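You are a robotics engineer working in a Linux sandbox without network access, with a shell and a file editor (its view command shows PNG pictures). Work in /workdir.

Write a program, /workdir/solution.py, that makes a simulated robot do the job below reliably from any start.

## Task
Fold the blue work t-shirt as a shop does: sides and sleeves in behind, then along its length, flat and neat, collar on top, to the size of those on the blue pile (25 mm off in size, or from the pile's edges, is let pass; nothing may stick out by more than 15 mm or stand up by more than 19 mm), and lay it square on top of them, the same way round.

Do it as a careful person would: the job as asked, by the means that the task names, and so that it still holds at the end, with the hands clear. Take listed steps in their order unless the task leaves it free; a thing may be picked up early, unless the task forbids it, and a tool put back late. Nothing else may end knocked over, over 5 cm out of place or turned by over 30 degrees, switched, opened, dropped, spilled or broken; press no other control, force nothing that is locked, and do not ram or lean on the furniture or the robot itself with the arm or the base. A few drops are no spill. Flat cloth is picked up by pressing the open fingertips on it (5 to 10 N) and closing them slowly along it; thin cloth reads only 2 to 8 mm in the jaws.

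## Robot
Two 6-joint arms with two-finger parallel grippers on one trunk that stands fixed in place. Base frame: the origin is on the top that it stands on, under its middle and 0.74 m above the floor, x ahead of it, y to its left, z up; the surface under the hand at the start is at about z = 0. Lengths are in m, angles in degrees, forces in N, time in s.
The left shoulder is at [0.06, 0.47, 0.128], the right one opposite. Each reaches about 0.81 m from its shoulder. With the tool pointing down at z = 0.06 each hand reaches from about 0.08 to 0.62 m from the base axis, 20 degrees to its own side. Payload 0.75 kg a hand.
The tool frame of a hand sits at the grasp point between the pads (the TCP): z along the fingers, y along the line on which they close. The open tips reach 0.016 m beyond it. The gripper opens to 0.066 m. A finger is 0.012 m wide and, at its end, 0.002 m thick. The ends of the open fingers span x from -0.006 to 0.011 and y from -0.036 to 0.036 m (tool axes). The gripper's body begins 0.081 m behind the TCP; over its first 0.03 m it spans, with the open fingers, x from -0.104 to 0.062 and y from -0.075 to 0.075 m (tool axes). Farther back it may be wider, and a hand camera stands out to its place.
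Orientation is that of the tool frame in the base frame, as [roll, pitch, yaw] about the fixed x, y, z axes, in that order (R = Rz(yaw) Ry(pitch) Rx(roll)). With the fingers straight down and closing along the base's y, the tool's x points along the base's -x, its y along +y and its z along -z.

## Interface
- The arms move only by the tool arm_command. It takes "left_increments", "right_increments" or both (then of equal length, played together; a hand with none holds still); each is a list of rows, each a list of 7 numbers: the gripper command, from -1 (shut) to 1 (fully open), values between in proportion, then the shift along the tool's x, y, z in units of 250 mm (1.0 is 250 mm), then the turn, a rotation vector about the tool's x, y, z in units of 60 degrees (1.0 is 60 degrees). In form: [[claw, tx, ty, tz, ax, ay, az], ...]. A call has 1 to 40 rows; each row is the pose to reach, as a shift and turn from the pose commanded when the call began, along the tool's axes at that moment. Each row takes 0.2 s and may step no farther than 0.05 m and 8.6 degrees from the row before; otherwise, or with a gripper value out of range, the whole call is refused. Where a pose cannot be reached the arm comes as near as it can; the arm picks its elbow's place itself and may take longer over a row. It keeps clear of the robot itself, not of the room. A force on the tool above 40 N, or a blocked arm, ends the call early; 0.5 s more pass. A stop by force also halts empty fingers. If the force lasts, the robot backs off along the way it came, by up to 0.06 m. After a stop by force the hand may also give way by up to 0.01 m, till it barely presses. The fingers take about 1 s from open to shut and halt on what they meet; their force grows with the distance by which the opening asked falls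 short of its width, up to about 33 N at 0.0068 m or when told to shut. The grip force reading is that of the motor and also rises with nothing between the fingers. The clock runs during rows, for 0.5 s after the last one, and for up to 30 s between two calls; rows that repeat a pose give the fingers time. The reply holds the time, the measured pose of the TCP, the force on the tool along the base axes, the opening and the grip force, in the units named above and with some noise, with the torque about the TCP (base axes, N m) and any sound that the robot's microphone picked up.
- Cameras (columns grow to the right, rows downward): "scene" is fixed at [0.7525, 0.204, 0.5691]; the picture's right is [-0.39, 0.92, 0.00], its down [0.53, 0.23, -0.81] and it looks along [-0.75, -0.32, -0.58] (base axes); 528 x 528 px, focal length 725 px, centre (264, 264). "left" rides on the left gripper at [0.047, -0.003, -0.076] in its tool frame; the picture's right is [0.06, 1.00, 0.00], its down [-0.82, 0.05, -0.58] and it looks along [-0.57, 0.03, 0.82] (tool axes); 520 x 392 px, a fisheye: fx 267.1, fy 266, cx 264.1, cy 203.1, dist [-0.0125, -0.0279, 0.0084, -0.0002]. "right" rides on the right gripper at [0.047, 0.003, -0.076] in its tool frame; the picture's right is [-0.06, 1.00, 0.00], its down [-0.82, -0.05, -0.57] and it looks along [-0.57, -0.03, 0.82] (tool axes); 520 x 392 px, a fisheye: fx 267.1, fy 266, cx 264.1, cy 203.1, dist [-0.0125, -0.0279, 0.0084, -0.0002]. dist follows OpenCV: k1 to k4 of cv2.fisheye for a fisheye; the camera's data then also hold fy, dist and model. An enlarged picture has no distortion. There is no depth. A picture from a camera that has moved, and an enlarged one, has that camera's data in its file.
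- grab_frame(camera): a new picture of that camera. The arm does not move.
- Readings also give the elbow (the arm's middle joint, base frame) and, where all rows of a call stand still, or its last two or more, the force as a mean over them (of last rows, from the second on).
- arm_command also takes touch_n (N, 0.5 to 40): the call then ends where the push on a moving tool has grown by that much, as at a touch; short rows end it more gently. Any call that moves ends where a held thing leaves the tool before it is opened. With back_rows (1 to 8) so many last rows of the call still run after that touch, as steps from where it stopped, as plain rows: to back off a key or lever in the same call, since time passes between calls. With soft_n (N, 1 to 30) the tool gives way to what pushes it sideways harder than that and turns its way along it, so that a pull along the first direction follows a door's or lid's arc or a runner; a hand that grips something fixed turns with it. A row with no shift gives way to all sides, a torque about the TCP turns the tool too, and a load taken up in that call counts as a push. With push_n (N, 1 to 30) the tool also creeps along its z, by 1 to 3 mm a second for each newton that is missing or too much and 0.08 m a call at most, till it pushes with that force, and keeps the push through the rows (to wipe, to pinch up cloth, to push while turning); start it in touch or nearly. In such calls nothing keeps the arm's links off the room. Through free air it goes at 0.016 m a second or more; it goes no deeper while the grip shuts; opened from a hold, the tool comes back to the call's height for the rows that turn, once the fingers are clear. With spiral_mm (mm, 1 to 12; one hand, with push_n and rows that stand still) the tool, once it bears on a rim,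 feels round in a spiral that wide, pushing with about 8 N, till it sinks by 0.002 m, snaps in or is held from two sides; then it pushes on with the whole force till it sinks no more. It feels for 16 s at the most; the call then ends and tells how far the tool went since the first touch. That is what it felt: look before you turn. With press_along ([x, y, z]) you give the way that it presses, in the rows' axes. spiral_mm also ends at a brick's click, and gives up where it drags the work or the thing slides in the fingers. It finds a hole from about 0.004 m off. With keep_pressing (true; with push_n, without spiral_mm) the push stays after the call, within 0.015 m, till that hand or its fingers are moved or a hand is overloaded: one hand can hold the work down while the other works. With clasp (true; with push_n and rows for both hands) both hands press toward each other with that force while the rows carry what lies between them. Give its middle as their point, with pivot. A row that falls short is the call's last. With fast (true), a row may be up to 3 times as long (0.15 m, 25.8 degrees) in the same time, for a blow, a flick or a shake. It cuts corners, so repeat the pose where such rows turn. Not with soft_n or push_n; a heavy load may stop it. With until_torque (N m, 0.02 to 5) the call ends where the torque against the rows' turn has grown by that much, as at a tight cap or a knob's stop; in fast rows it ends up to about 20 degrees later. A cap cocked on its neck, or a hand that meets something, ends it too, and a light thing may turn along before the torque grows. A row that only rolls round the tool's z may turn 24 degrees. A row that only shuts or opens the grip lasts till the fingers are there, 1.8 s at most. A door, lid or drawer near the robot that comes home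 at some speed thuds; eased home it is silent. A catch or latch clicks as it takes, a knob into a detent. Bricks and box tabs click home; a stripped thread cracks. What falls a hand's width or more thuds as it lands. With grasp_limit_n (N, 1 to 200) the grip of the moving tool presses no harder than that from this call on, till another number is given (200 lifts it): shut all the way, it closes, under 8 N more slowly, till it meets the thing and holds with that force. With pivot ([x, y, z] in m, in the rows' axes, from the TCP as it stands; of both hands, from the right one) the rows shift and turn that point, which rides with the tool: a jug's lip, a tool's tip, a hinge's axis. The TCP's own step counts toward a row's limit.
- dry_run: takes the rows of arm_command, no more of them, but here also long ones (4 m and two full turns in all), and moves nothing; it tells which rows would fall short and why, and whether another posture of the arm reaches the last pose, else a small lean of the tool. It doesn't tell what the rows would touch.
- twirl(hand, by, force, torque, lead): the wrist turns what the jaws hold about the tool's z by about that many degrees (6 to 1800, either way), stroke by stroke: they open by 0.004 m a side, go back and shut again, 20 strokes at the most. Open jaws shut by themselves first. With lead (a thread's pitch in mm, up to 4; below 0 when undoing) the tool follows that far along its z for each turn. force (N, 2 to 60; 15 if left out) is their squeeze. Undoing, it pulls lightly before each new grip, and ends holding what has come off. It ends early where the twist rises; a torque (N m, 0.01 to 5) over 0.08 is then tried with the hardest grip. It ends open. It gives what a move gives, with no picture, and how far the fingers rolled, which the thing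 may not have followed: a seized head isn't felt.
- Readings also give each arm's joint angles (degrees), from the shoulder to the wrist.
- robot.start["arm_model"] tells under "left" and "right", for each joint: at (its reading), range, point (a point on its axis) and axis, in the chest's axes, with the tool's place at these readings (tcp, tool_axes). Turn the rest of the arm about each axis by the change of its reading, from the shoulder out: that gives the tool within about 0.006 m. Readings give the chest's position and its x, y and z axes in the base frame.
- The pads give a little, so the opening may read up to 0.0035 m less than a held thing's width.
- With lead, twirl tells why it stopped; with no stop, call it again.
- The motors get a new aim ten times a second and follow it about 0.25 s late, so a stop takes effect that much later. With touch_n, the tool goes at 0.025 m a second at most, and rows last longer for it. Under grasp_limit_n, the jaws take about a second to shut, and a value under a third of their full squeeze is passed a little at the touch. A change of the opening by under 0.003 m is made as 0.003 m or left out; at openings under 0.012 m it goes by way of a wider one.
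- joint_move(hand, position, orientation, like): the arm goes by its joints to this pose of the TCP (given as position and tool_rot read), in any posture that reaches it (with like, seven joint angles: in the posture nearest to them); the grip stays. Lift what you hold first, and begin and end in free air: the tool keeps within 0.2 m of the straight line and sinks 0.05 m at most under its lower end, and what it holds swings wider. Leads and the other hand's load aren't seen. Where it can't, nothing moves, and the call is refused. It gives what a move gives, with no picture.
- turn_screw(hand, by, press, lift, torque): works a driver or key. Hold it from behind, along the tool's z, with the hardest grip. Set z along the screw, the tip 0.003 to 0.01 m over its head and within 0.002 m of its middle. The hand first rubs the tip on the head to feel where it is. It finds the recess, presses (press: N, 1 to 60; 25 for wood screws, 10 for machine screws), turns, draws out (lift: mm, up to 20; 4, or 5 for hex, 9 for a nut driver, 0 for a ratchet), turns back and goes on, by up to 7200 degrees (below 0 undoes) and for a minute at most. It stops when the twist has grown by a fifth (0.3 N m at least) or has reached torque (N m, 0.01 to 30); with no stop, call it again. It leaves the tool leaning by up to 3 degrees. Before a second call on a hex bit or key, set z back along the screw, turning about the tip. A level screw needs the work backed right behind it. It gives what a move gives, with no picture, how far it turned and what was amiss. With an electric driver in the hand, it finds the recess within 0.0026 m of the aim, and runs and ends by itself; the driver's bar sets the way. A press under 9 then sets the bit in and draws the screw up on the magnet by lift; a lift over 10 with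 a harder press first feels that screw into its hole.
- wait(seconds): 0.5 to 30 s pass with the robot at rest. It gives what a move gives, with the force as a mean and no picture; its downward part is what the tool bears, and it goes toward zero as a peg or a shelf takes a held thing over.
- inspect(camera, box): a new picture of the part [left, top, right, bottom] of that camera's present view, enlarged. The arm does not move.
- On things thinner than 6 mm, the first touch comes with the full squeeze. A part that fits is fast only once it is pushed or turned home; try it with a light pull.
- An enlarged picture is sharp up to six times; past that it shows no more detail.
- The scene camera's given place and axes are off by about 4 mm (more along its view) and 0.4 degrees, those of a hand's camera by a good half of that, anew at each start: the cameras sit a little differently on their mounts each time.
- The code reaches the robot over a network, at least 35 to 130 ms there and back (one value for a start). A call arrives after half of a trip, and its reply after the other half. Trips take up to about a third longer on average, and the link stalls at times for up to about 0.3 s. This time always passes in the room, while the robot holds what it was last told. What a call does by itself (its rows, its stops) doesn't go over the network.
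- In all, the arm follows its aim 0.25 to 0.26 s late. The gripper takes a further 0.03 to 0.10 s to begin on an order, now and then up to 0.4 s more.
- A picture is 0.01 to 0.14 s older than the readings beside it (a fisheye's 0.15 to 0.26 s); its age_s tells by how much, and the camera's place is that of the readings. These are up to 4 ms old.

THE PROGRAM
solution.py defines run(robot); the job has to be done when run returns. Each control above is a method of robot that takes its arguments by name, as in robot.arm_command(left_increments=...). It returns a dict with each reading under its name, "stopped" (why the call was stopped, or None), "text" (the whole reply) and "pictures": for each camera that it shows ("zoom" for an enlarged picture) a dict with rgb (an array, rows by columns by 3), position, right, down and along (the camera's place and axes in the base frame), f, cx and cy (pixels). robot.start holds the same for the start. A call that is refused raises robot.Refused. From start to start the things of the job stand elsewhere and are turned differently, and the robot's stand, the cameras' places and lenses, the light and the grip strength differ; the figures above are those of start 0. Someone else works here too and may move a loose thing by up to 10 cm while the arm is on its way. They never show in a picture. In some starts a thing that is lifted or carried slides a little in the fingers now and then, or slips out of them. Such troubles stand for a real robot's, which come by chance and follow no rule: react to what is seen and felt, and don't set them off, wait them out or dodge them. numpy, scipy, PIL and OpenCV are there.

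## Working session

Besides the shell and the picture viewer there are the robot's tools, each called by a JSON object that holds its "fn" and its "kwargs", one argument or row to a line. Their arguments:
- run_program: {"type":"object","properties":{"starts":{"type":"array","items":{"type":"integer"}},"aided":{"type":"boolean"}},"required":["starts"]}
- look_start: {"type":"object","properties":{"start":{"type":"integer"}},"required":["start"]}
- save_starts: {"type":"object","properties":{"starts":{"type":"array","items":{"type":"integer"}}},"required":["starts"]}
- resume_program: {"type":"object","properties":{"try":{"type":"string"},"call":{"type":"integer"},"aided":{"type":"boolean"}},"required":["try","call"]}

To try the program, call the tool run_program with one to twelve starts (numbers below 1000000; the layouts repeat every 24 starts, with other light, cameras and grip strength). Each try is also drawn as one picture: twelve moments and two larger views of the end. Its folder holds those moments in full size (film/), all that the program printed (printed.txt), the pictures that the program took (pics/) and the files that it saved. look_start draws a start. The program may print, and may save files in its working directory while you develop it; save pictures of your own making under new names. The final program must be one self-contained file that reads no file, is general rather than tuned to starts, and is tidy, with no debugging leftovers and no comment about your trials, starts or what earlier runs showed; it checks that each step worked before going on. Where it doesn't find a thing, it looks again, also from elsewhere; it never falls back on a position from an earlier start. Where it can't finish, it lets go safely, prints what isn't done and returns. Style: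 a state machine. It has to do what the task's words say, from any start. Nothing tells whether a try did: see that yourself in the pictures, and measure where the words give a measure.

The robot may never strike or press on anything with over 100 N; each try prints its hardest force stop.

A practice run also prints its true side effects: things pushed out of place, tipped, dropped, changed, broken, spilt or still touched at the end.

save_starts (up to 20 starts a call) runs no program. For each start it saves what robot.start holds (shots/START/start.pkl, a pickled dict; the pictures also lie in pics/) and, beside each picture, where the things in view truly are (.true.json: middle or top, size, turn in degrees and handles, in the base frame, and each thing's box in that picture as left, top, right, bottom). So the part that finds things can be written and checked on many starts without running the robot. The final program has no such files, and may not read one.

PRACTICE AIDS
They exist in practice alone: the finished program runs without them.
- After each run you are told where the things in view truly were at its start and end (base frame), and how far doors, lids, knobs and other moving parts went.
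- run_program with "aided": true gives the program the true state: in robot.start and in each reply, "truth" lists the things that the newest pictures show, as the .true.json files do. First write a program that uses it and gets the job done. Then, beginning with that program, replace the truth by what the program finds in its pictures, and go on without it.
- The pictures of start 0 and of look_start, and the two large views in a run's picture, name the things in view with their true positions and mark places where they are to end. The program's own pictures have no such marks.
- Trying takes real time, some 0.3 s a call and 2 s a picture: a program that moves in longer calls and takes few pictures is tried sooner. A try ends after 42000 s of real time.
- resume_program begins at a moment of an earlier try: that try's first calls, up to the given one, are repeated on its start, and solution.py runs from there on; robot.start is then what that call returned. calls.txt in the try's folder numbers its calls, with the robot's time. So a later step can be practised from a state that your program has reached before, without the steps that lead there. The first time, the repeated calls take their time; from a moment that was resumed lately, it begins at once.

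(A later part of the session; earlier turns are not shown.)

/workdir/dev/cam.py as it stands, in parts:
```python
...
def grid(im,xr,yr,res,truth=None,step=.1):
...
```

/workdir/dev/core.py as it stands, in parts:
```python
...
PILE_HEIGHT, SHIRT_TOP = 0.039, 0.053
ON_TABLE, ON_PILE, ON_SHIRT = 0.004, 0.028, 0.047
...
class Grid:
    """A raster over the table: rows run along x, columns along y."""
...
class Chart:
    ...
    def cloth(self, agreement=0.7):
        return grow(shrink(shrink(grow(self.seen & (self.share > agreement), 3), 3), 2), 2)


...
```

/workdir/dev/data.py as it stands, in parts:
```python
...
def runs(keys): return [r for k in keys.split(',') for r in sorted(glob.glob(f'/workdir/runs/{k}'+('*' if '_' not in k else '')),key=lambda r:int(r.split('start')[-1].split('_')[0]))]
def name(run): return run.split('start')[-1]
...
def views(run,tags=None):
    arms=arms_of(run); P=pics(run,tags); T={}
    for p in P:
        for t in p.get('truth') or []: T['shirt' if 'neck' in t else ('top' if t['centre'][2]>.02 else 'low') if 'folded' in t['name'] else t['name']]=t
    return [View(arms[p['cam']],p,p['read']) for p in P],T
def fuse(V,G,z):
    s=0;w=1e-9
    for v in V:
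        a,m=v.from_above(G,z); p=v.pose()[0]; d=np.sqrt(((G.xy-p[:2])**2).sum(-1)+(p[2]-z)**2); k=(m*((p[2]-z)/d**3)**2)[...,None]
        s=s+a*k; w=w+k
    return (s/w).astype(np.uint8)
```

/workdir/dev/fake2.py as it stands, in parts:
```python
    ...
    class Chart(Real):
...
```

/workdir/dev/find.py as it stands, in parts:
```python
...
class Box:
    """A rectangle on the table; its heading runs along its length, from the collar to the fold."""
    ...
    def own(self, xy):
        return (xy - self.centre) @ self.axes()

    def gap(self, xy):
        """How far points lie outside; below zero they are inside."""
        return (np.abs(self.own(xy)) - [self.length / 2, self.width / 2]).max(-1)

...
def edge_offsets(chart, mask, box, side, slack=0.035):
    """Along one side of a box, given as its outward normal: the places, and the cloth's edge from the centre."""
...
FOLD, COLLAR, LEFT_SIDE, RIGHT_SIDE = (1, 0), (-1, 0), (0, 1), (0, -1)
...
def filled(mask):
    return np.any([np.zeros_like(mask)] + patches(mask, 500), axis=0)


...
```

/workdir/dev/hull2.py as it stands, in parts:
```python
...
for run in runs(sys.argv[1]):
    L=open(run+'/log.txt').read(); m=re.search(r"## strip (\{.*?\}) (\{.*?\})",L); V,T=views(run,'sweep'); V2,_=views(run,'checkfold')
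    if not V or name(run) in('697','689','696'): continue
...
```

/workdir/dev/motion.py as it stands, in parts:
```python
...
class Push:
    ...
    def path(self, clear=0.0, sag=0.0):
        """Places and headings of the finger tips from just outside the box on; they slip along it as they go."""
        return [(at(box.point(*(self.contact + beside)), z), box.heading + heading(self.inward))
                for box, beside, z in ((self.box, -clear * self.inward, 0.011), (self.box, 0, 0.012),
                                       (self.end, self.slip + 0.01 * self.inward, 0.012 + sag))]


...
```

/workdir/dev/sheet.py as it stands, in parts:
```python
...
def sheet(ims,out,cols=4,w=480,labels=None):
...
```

View /workdir/viz/s.png

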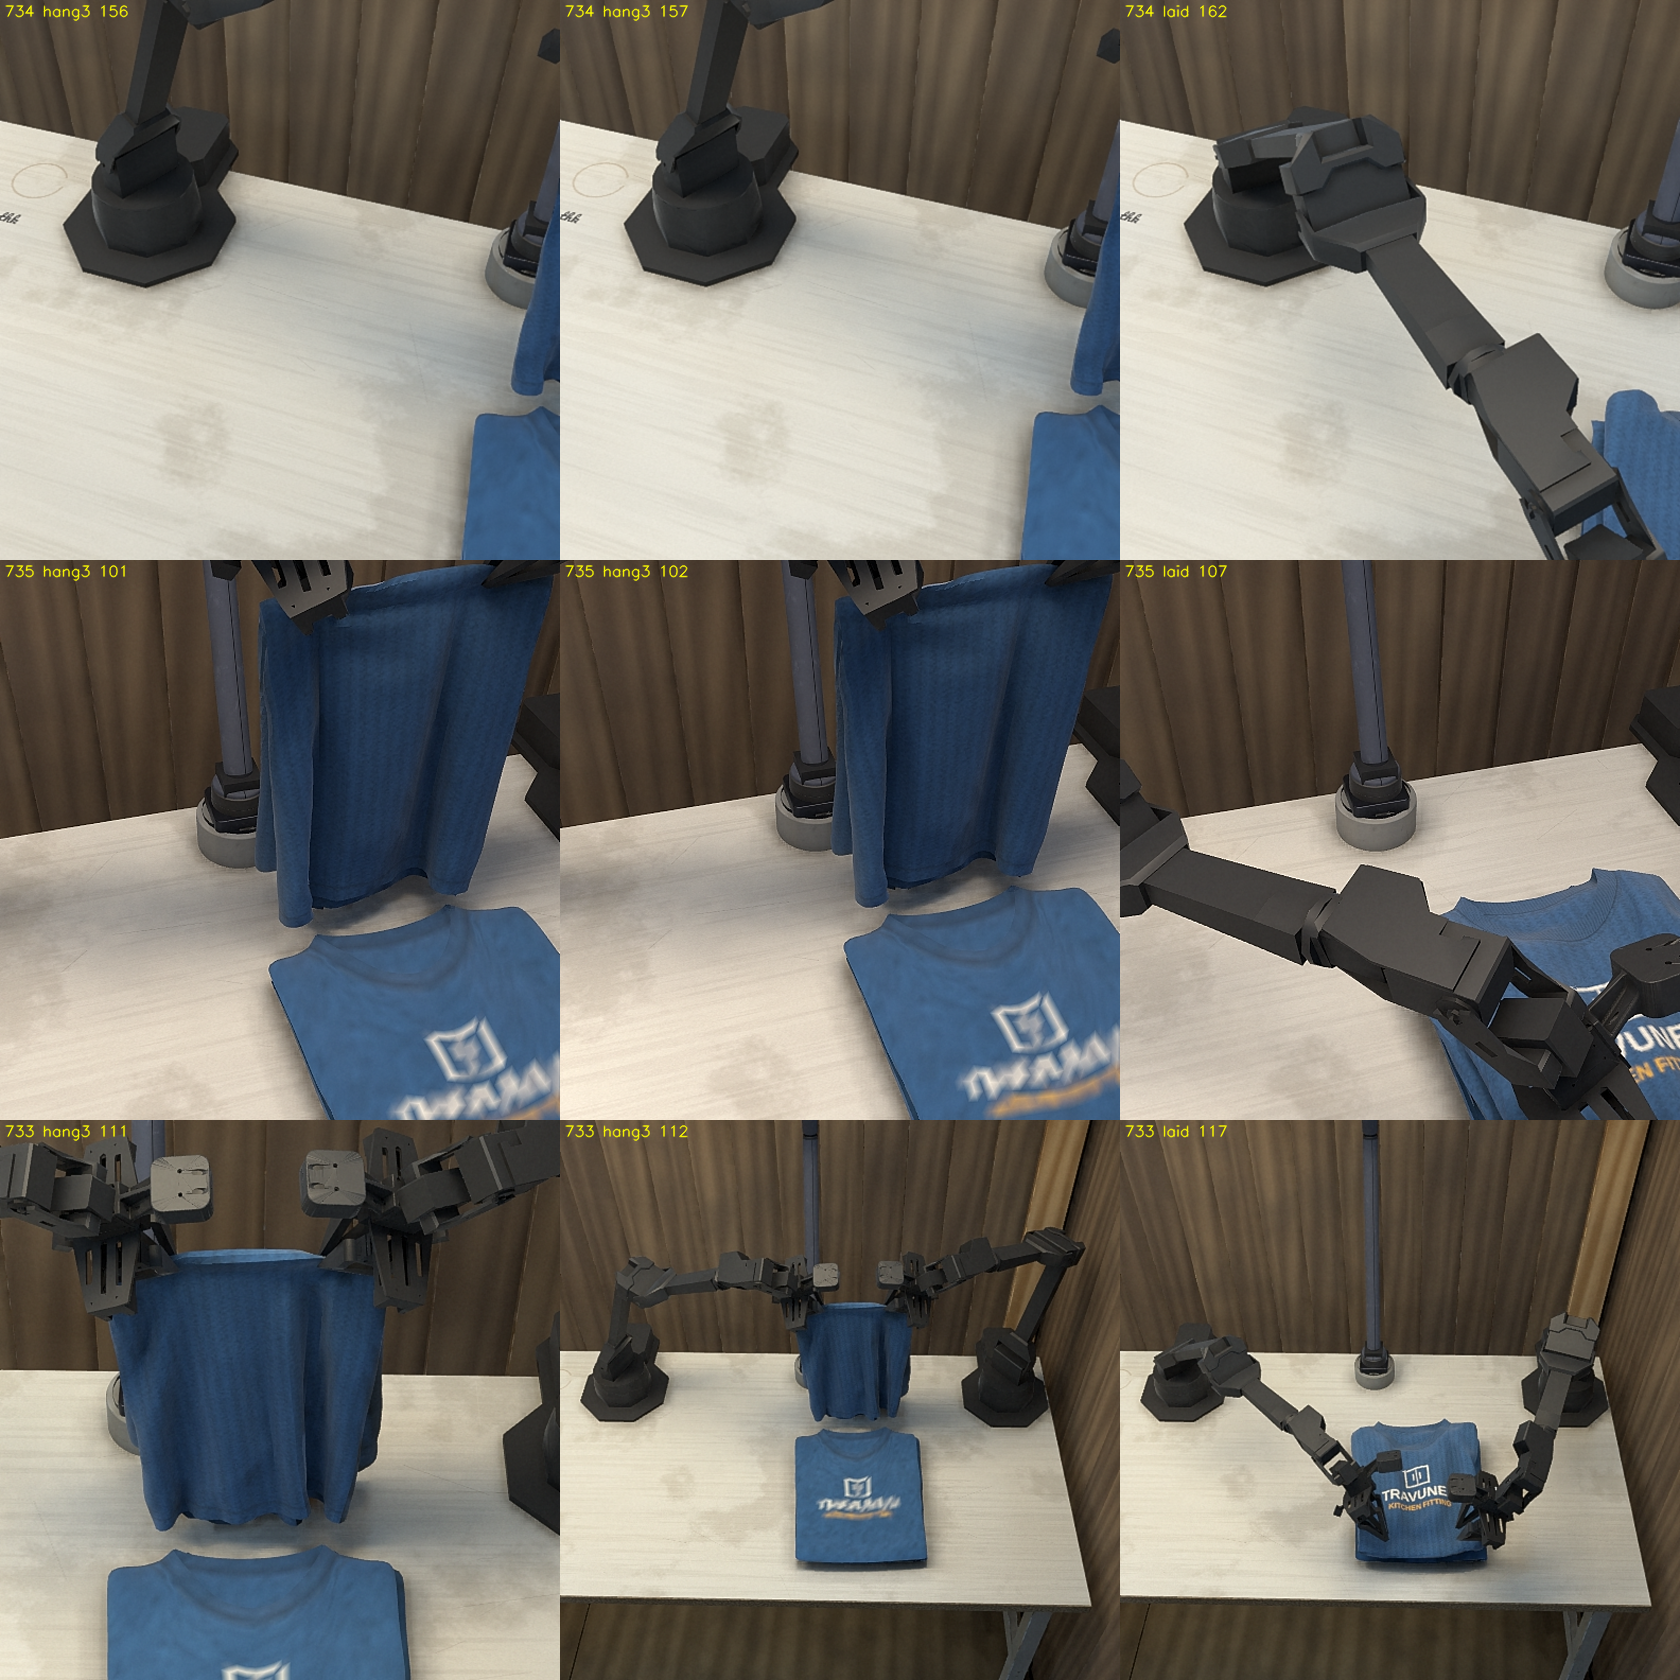

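```bash
cd /workdir; cat > dev/fin.py <<'E'
"""python dev/fin.py runs: last square_up views as orthos"""
import sys; sys.path.insert(0,'/workdir/dev')
from data import *
r=[.14,.62,-.1,.34]; w=450; res=(r[3]-r[2])/w; ims=[];L=[]
for run in runs(sys.argv[1]):
    for tag in('packet2','squareup2','squareup1','squareup0'):
        V,T=views(run,tag)
        if V: ims.append(cam.grid(np.clip(fuse(V,Grid(r[:2],r[2:4],res),.05)*1.3,0,255).astype(np.uint8),r[:2],r[2:4],res,[T[k] for k in T if k!='low'])); L.append(name(run)+' '+tag); break
sheet(ims,'/workdir/viz/s.png',4,w,L)
E
python dev/fin.py 044; cat dev/height.py
```

```text
"""python dev/height.py runs tags cols [z0] : fused ortho + plane-sweep heights"""
import sys; sys.path.insert(0,'/workdir/dev')
from data import *
def heights(V,xr,yr,zs,res=.001,win=17):
    G=Grid(xr,yr,res); S=[]
    for z in zs:
        s=0;w=0;q=0;w2=0
        for v in V:
            a,m=v.from_above(G,z); g=np.log(a.astype(np.float32).sum(-1)+30); g=cv2.GaussianBlur(g,(0,0),1)-cv2.GaussianBlur(g,(0,0),5)
            g=g/np.sqrt(cv2.GaussianBlur(g*g,(0,0),7)+1e-5); p=v.pose()[0]; d=np.sqrt(((G.xy-p[:2])**2).sum(-1)+(p[2]-z)**2)
            k=(shrink(m,8)*((p[2]-z)/d)**4).astype(np.float32); s=s+k*g; w=w+k; q=q+(k*g)**2; w2=w2+k*k
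        S.append(cv2.GaussianBlur(s*s-q,(0,0),win/3)/(cv2.GaussianBlur(w*w-w2,(0,0),win/3)+1e-4))
    S=np.array(S); return G,np.array(zs)[S.argmax(0)],S.max(0)
def picture(V,xr,yr,z0,T=None):
    G,Z,C=heights(V,xr,yr,np.arange(z0-.004,z0+.054,.002),win=27); M=shrink(grow(Chart(V,z0+.012,G).share>.5,15),19)
    im=cv2.applyColorMap(np.clip((Z-z0)/.05*255,0,255).astype(np.uint8),cv2.COLORMAP_TURBO)[...,::-1].copy(); im[~M|(C<.08)]//=4
    print('height pct',np.percentile(Z[M&(C>.15)]-z0,[5,25,50,75,95,99]),'conf',np.median(C[M]))
    return np.hstack([cam.grid(np.clip(fuse(V,G,z0+.018)*1.3,0,255).astype(np.uint8),xr,yr,.001,T),cam.grid(im,xr,yr,.001)])
if __name__=='__main__':
    rows=[];L=[]
    for r in runs(sys.argv[1]):
        for tag in sys.argv[2].split(','):
            V,T=views(r,tag)
            if V: rows.append(picture(V,(.15,.59),(-.09,.33),float(sys.argv[4]) if len(sys.argv)>4 else .039,list(T.values()))); L.append(r.split('/')[-1]+' '+tag)
    sheet(rows,'/workdir/viz/s.png',int(sys.argv[3]),rows[0].shape[1],L)
```

View /workdir/viz/s.png

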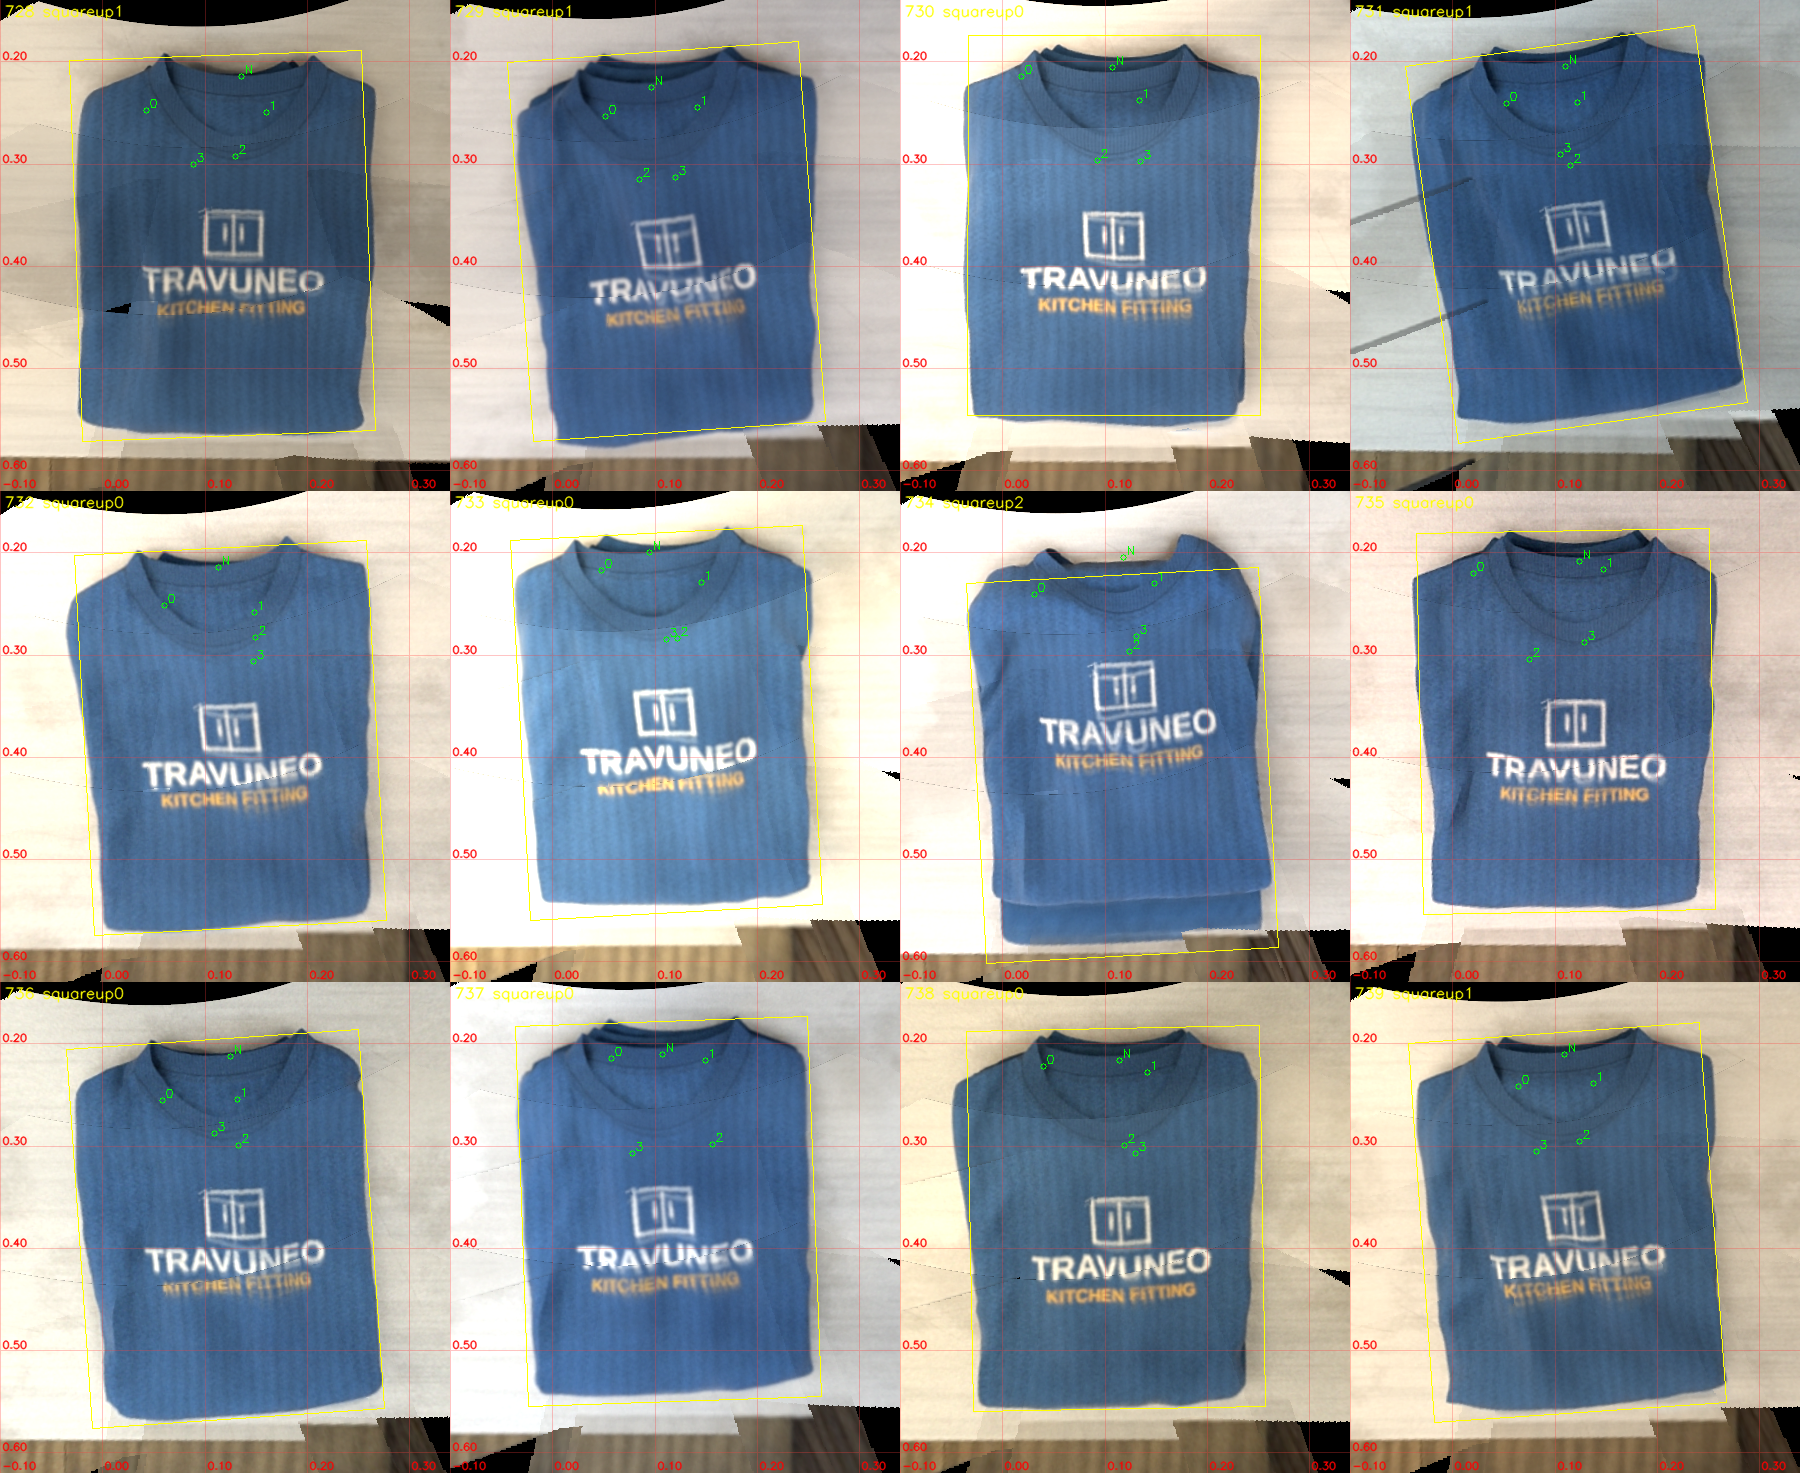

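```bash
cd /workdir; cat > /tmp/far.py <<'E'
import sys,re,ast; sys.path.insert(0,'/workdir/dev')
from data import *
def extent(views,pile,z):
    face=Chart(views,z); m=face.seen&(face.share<.5)&(pile.gap(face.grid.xy)<-.04); P=pile.own(face.grid.xy[m])
    return np.r_[P[:,0].mean(),np.percentile(P[:,0],[2,50,98]),len(P)/1e3]
for run in runs('044'):
    L=open(run+'/log.txt').read(); P0=Box(**ast.literal_eval(re.search(r'## pile (\{.*?\})',L)[1])); P=Box(**ast.literal_eval(re.search(r'## strip (\{.*?\}) (\{.*?\})',L)[2]))
    e0=extent(views(run,'survey')[0][:20],P0,PILE_HEIGHT)
    for tag in('squareup0','squareup1','squareup2'):
        V,T=views(run,tag)
        if not V: continue
        e=extent(V,P,.061); c=Chart(V[-1:],ON_SHIRT); far=np.median(edge_offsets(c,filled(c.cloth()),P,FOLD,.06)[1]); B=Box(T['top']['centre'][:2],T['top']['yaw']-90,.372,.286)
        print(name(run),tag,'pile',(e0*1e3).round(),'shirt',(e*1e3).round(),'far-L/2 %.0f'%((far-P.length/2)*1e3),'showing',((far-P.length/2-(e-e0)[:4])*1e3).round(),'M %.0f'%(B.own(np.array(T['shirt']['centre'][:2]))[0]*1e3),'slab %.0f'%(P.own(B.centre)[0]*1e3))
E
python /tmp/far.py; python dev/height.py 044_start729,044_start736,044_start739,044_start733 squareup0,squareup1 2
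```

```text
728 squareup0 pile [  36.  -25.   41.   72. 2073.] shirt [  27.  -35.   31.   61. 1563.] far-L/2 7 showing [16. 16. 17. 17.] M 12 slab -5
728 squareup1 pile [  36.  -25.   41.   72. 2073.] shirt [  24.  -39.   27.   59. 1525.] far-L/2 6 showing [17. 19. 19. 18.] M 11 slab -5
729 squareup0 pile [  41.  -20.   46.   76. 2085.] shirt [  43.  -18.   47.   79. 1681.] far-L/2 20 showing [18. 19. 19. 17.] M 20 slab 1
729 squareup1 pile [  41.  -20.   46.   76. 2085.] shirt [  40.  -22.   44.   76. 1607.] far-L/2 18 showing [18. 20. 19. 17.] M 20 slab 1
730 squareup0 pile [  37.  -26.   42.   73. 2055.] shirt [  39.  -21.   43.   74. 1540.] far-L/2 9 showing [6. 4. 7. 7.] M 17 slab -9
731 squareup0 pile [  36.  -25.   41.   72. 2140.] shirt [  38.  -25.   41.   73. 1497.] far-L/2 5 showing [2. 4. 4. 3.] M 13 slab 1
731 squareup1 pile [  36.  -25.   41.   72. 2140.] shirt [  36.  -28.   39.   71. 1481.] far-L/2 5 showing [5. 7. 6. 5.] M 12 slab 1
732 squareup0 pile [  39.  -21.   44.   76. 2091.] shirt [  29.  -32.   32.   65. 1621.] far-L/2 7 showing [16. 17. 18. 17.] M 12 slab 0
733 squareup0 pile [  35.  -25.   41.   71. 2254.] shirt [  25.  -36.   29.   60. 1540.] far-L/2 2 showing [12. 13. 13. 12.] M 7 slab -4
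734 squareup0 pile [  35.  -27.   40.   71. 2188.] shirt [  26.  -36.   30.   61. 1485.] far-L/2 30 showing [39. 39. 41. 41.] M -27 slab 29
734 squareup1 pile [  35.  -27.   40.   71. 2188.] shirt [  10.  -50.   14.   45. 1439.] far-L/2 32 showing [56. 54. 58. 58.] M -33 slab 29
734 squareup2 pile [  35.  -27.   40.   71. 2188.] shirt [ -10.  -70.   -7.   25. 1431.] far-L/2 30 showing [74. 73. 76. 76.] M -42 slab 29
735 squareup0 pile [  36.  -24.   41.   73. 2176.] shirt [  39.  -23.   43.   73. 1544.] far-L/2 6 showing [3. 4. 4. 5.] M 13 slab -2
736 squareup0 pile [  37.  -26.   42.   74. 2105.] shirt [  25.  -38.   28.   60. 1556.] far-L/2 6 showing [18. 18. 20. 19.] M 9 slab -1
737 squareup0 pile [  34.  -27.   39.   70. 2233.] shirt [  38.  -25.   41.   74. 1656.] far-L/2 6 showing [2. 4. 3. 1.] M 14 slab -1
738 squareup0 pile [  36.  -25.   41.   73. 2136.] shirt [  40.  -23.   43.   75. 1614.] far-L/2 7 showing [3. 4. 5. 4.] M 15 slab -2
739 squareup0 pile [  35.  -26.   41.   72. 2172.] shirt [  36.  -28.   39.   70. 1630.] far-L/2 5 showing [4. 7. 6. 6.] M 12 slab -2
739 squareup1 pile [  35.  -26.   41.   72. 2172.] shirt [  33.  -30.   37.   69. 1600.] far-L/2 3 showing [5. 7. 6. 6.] M 12 slab -2
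height pct [-0.004  0.016  0.024  0.038  0.052  0.052] conf 0.31455868
height pct [-0.004  0.014  0.02   0.034  0.05   0.052] conf 0.38238478
height pct [-0.004  0.018  0.02   0.028  0.042  0.052] conf 0.44025755
height pct [-0.002  0.018  0.022  0.028  0.044  0.052] conf 0.46431234
height pct [-0.004  0.018  0.024  0.03   0.046  0.052] conf 0.43941033
height pct [-0.004  0.012  0.018  0.024  0.038  0.052] conf 0.44047076
```

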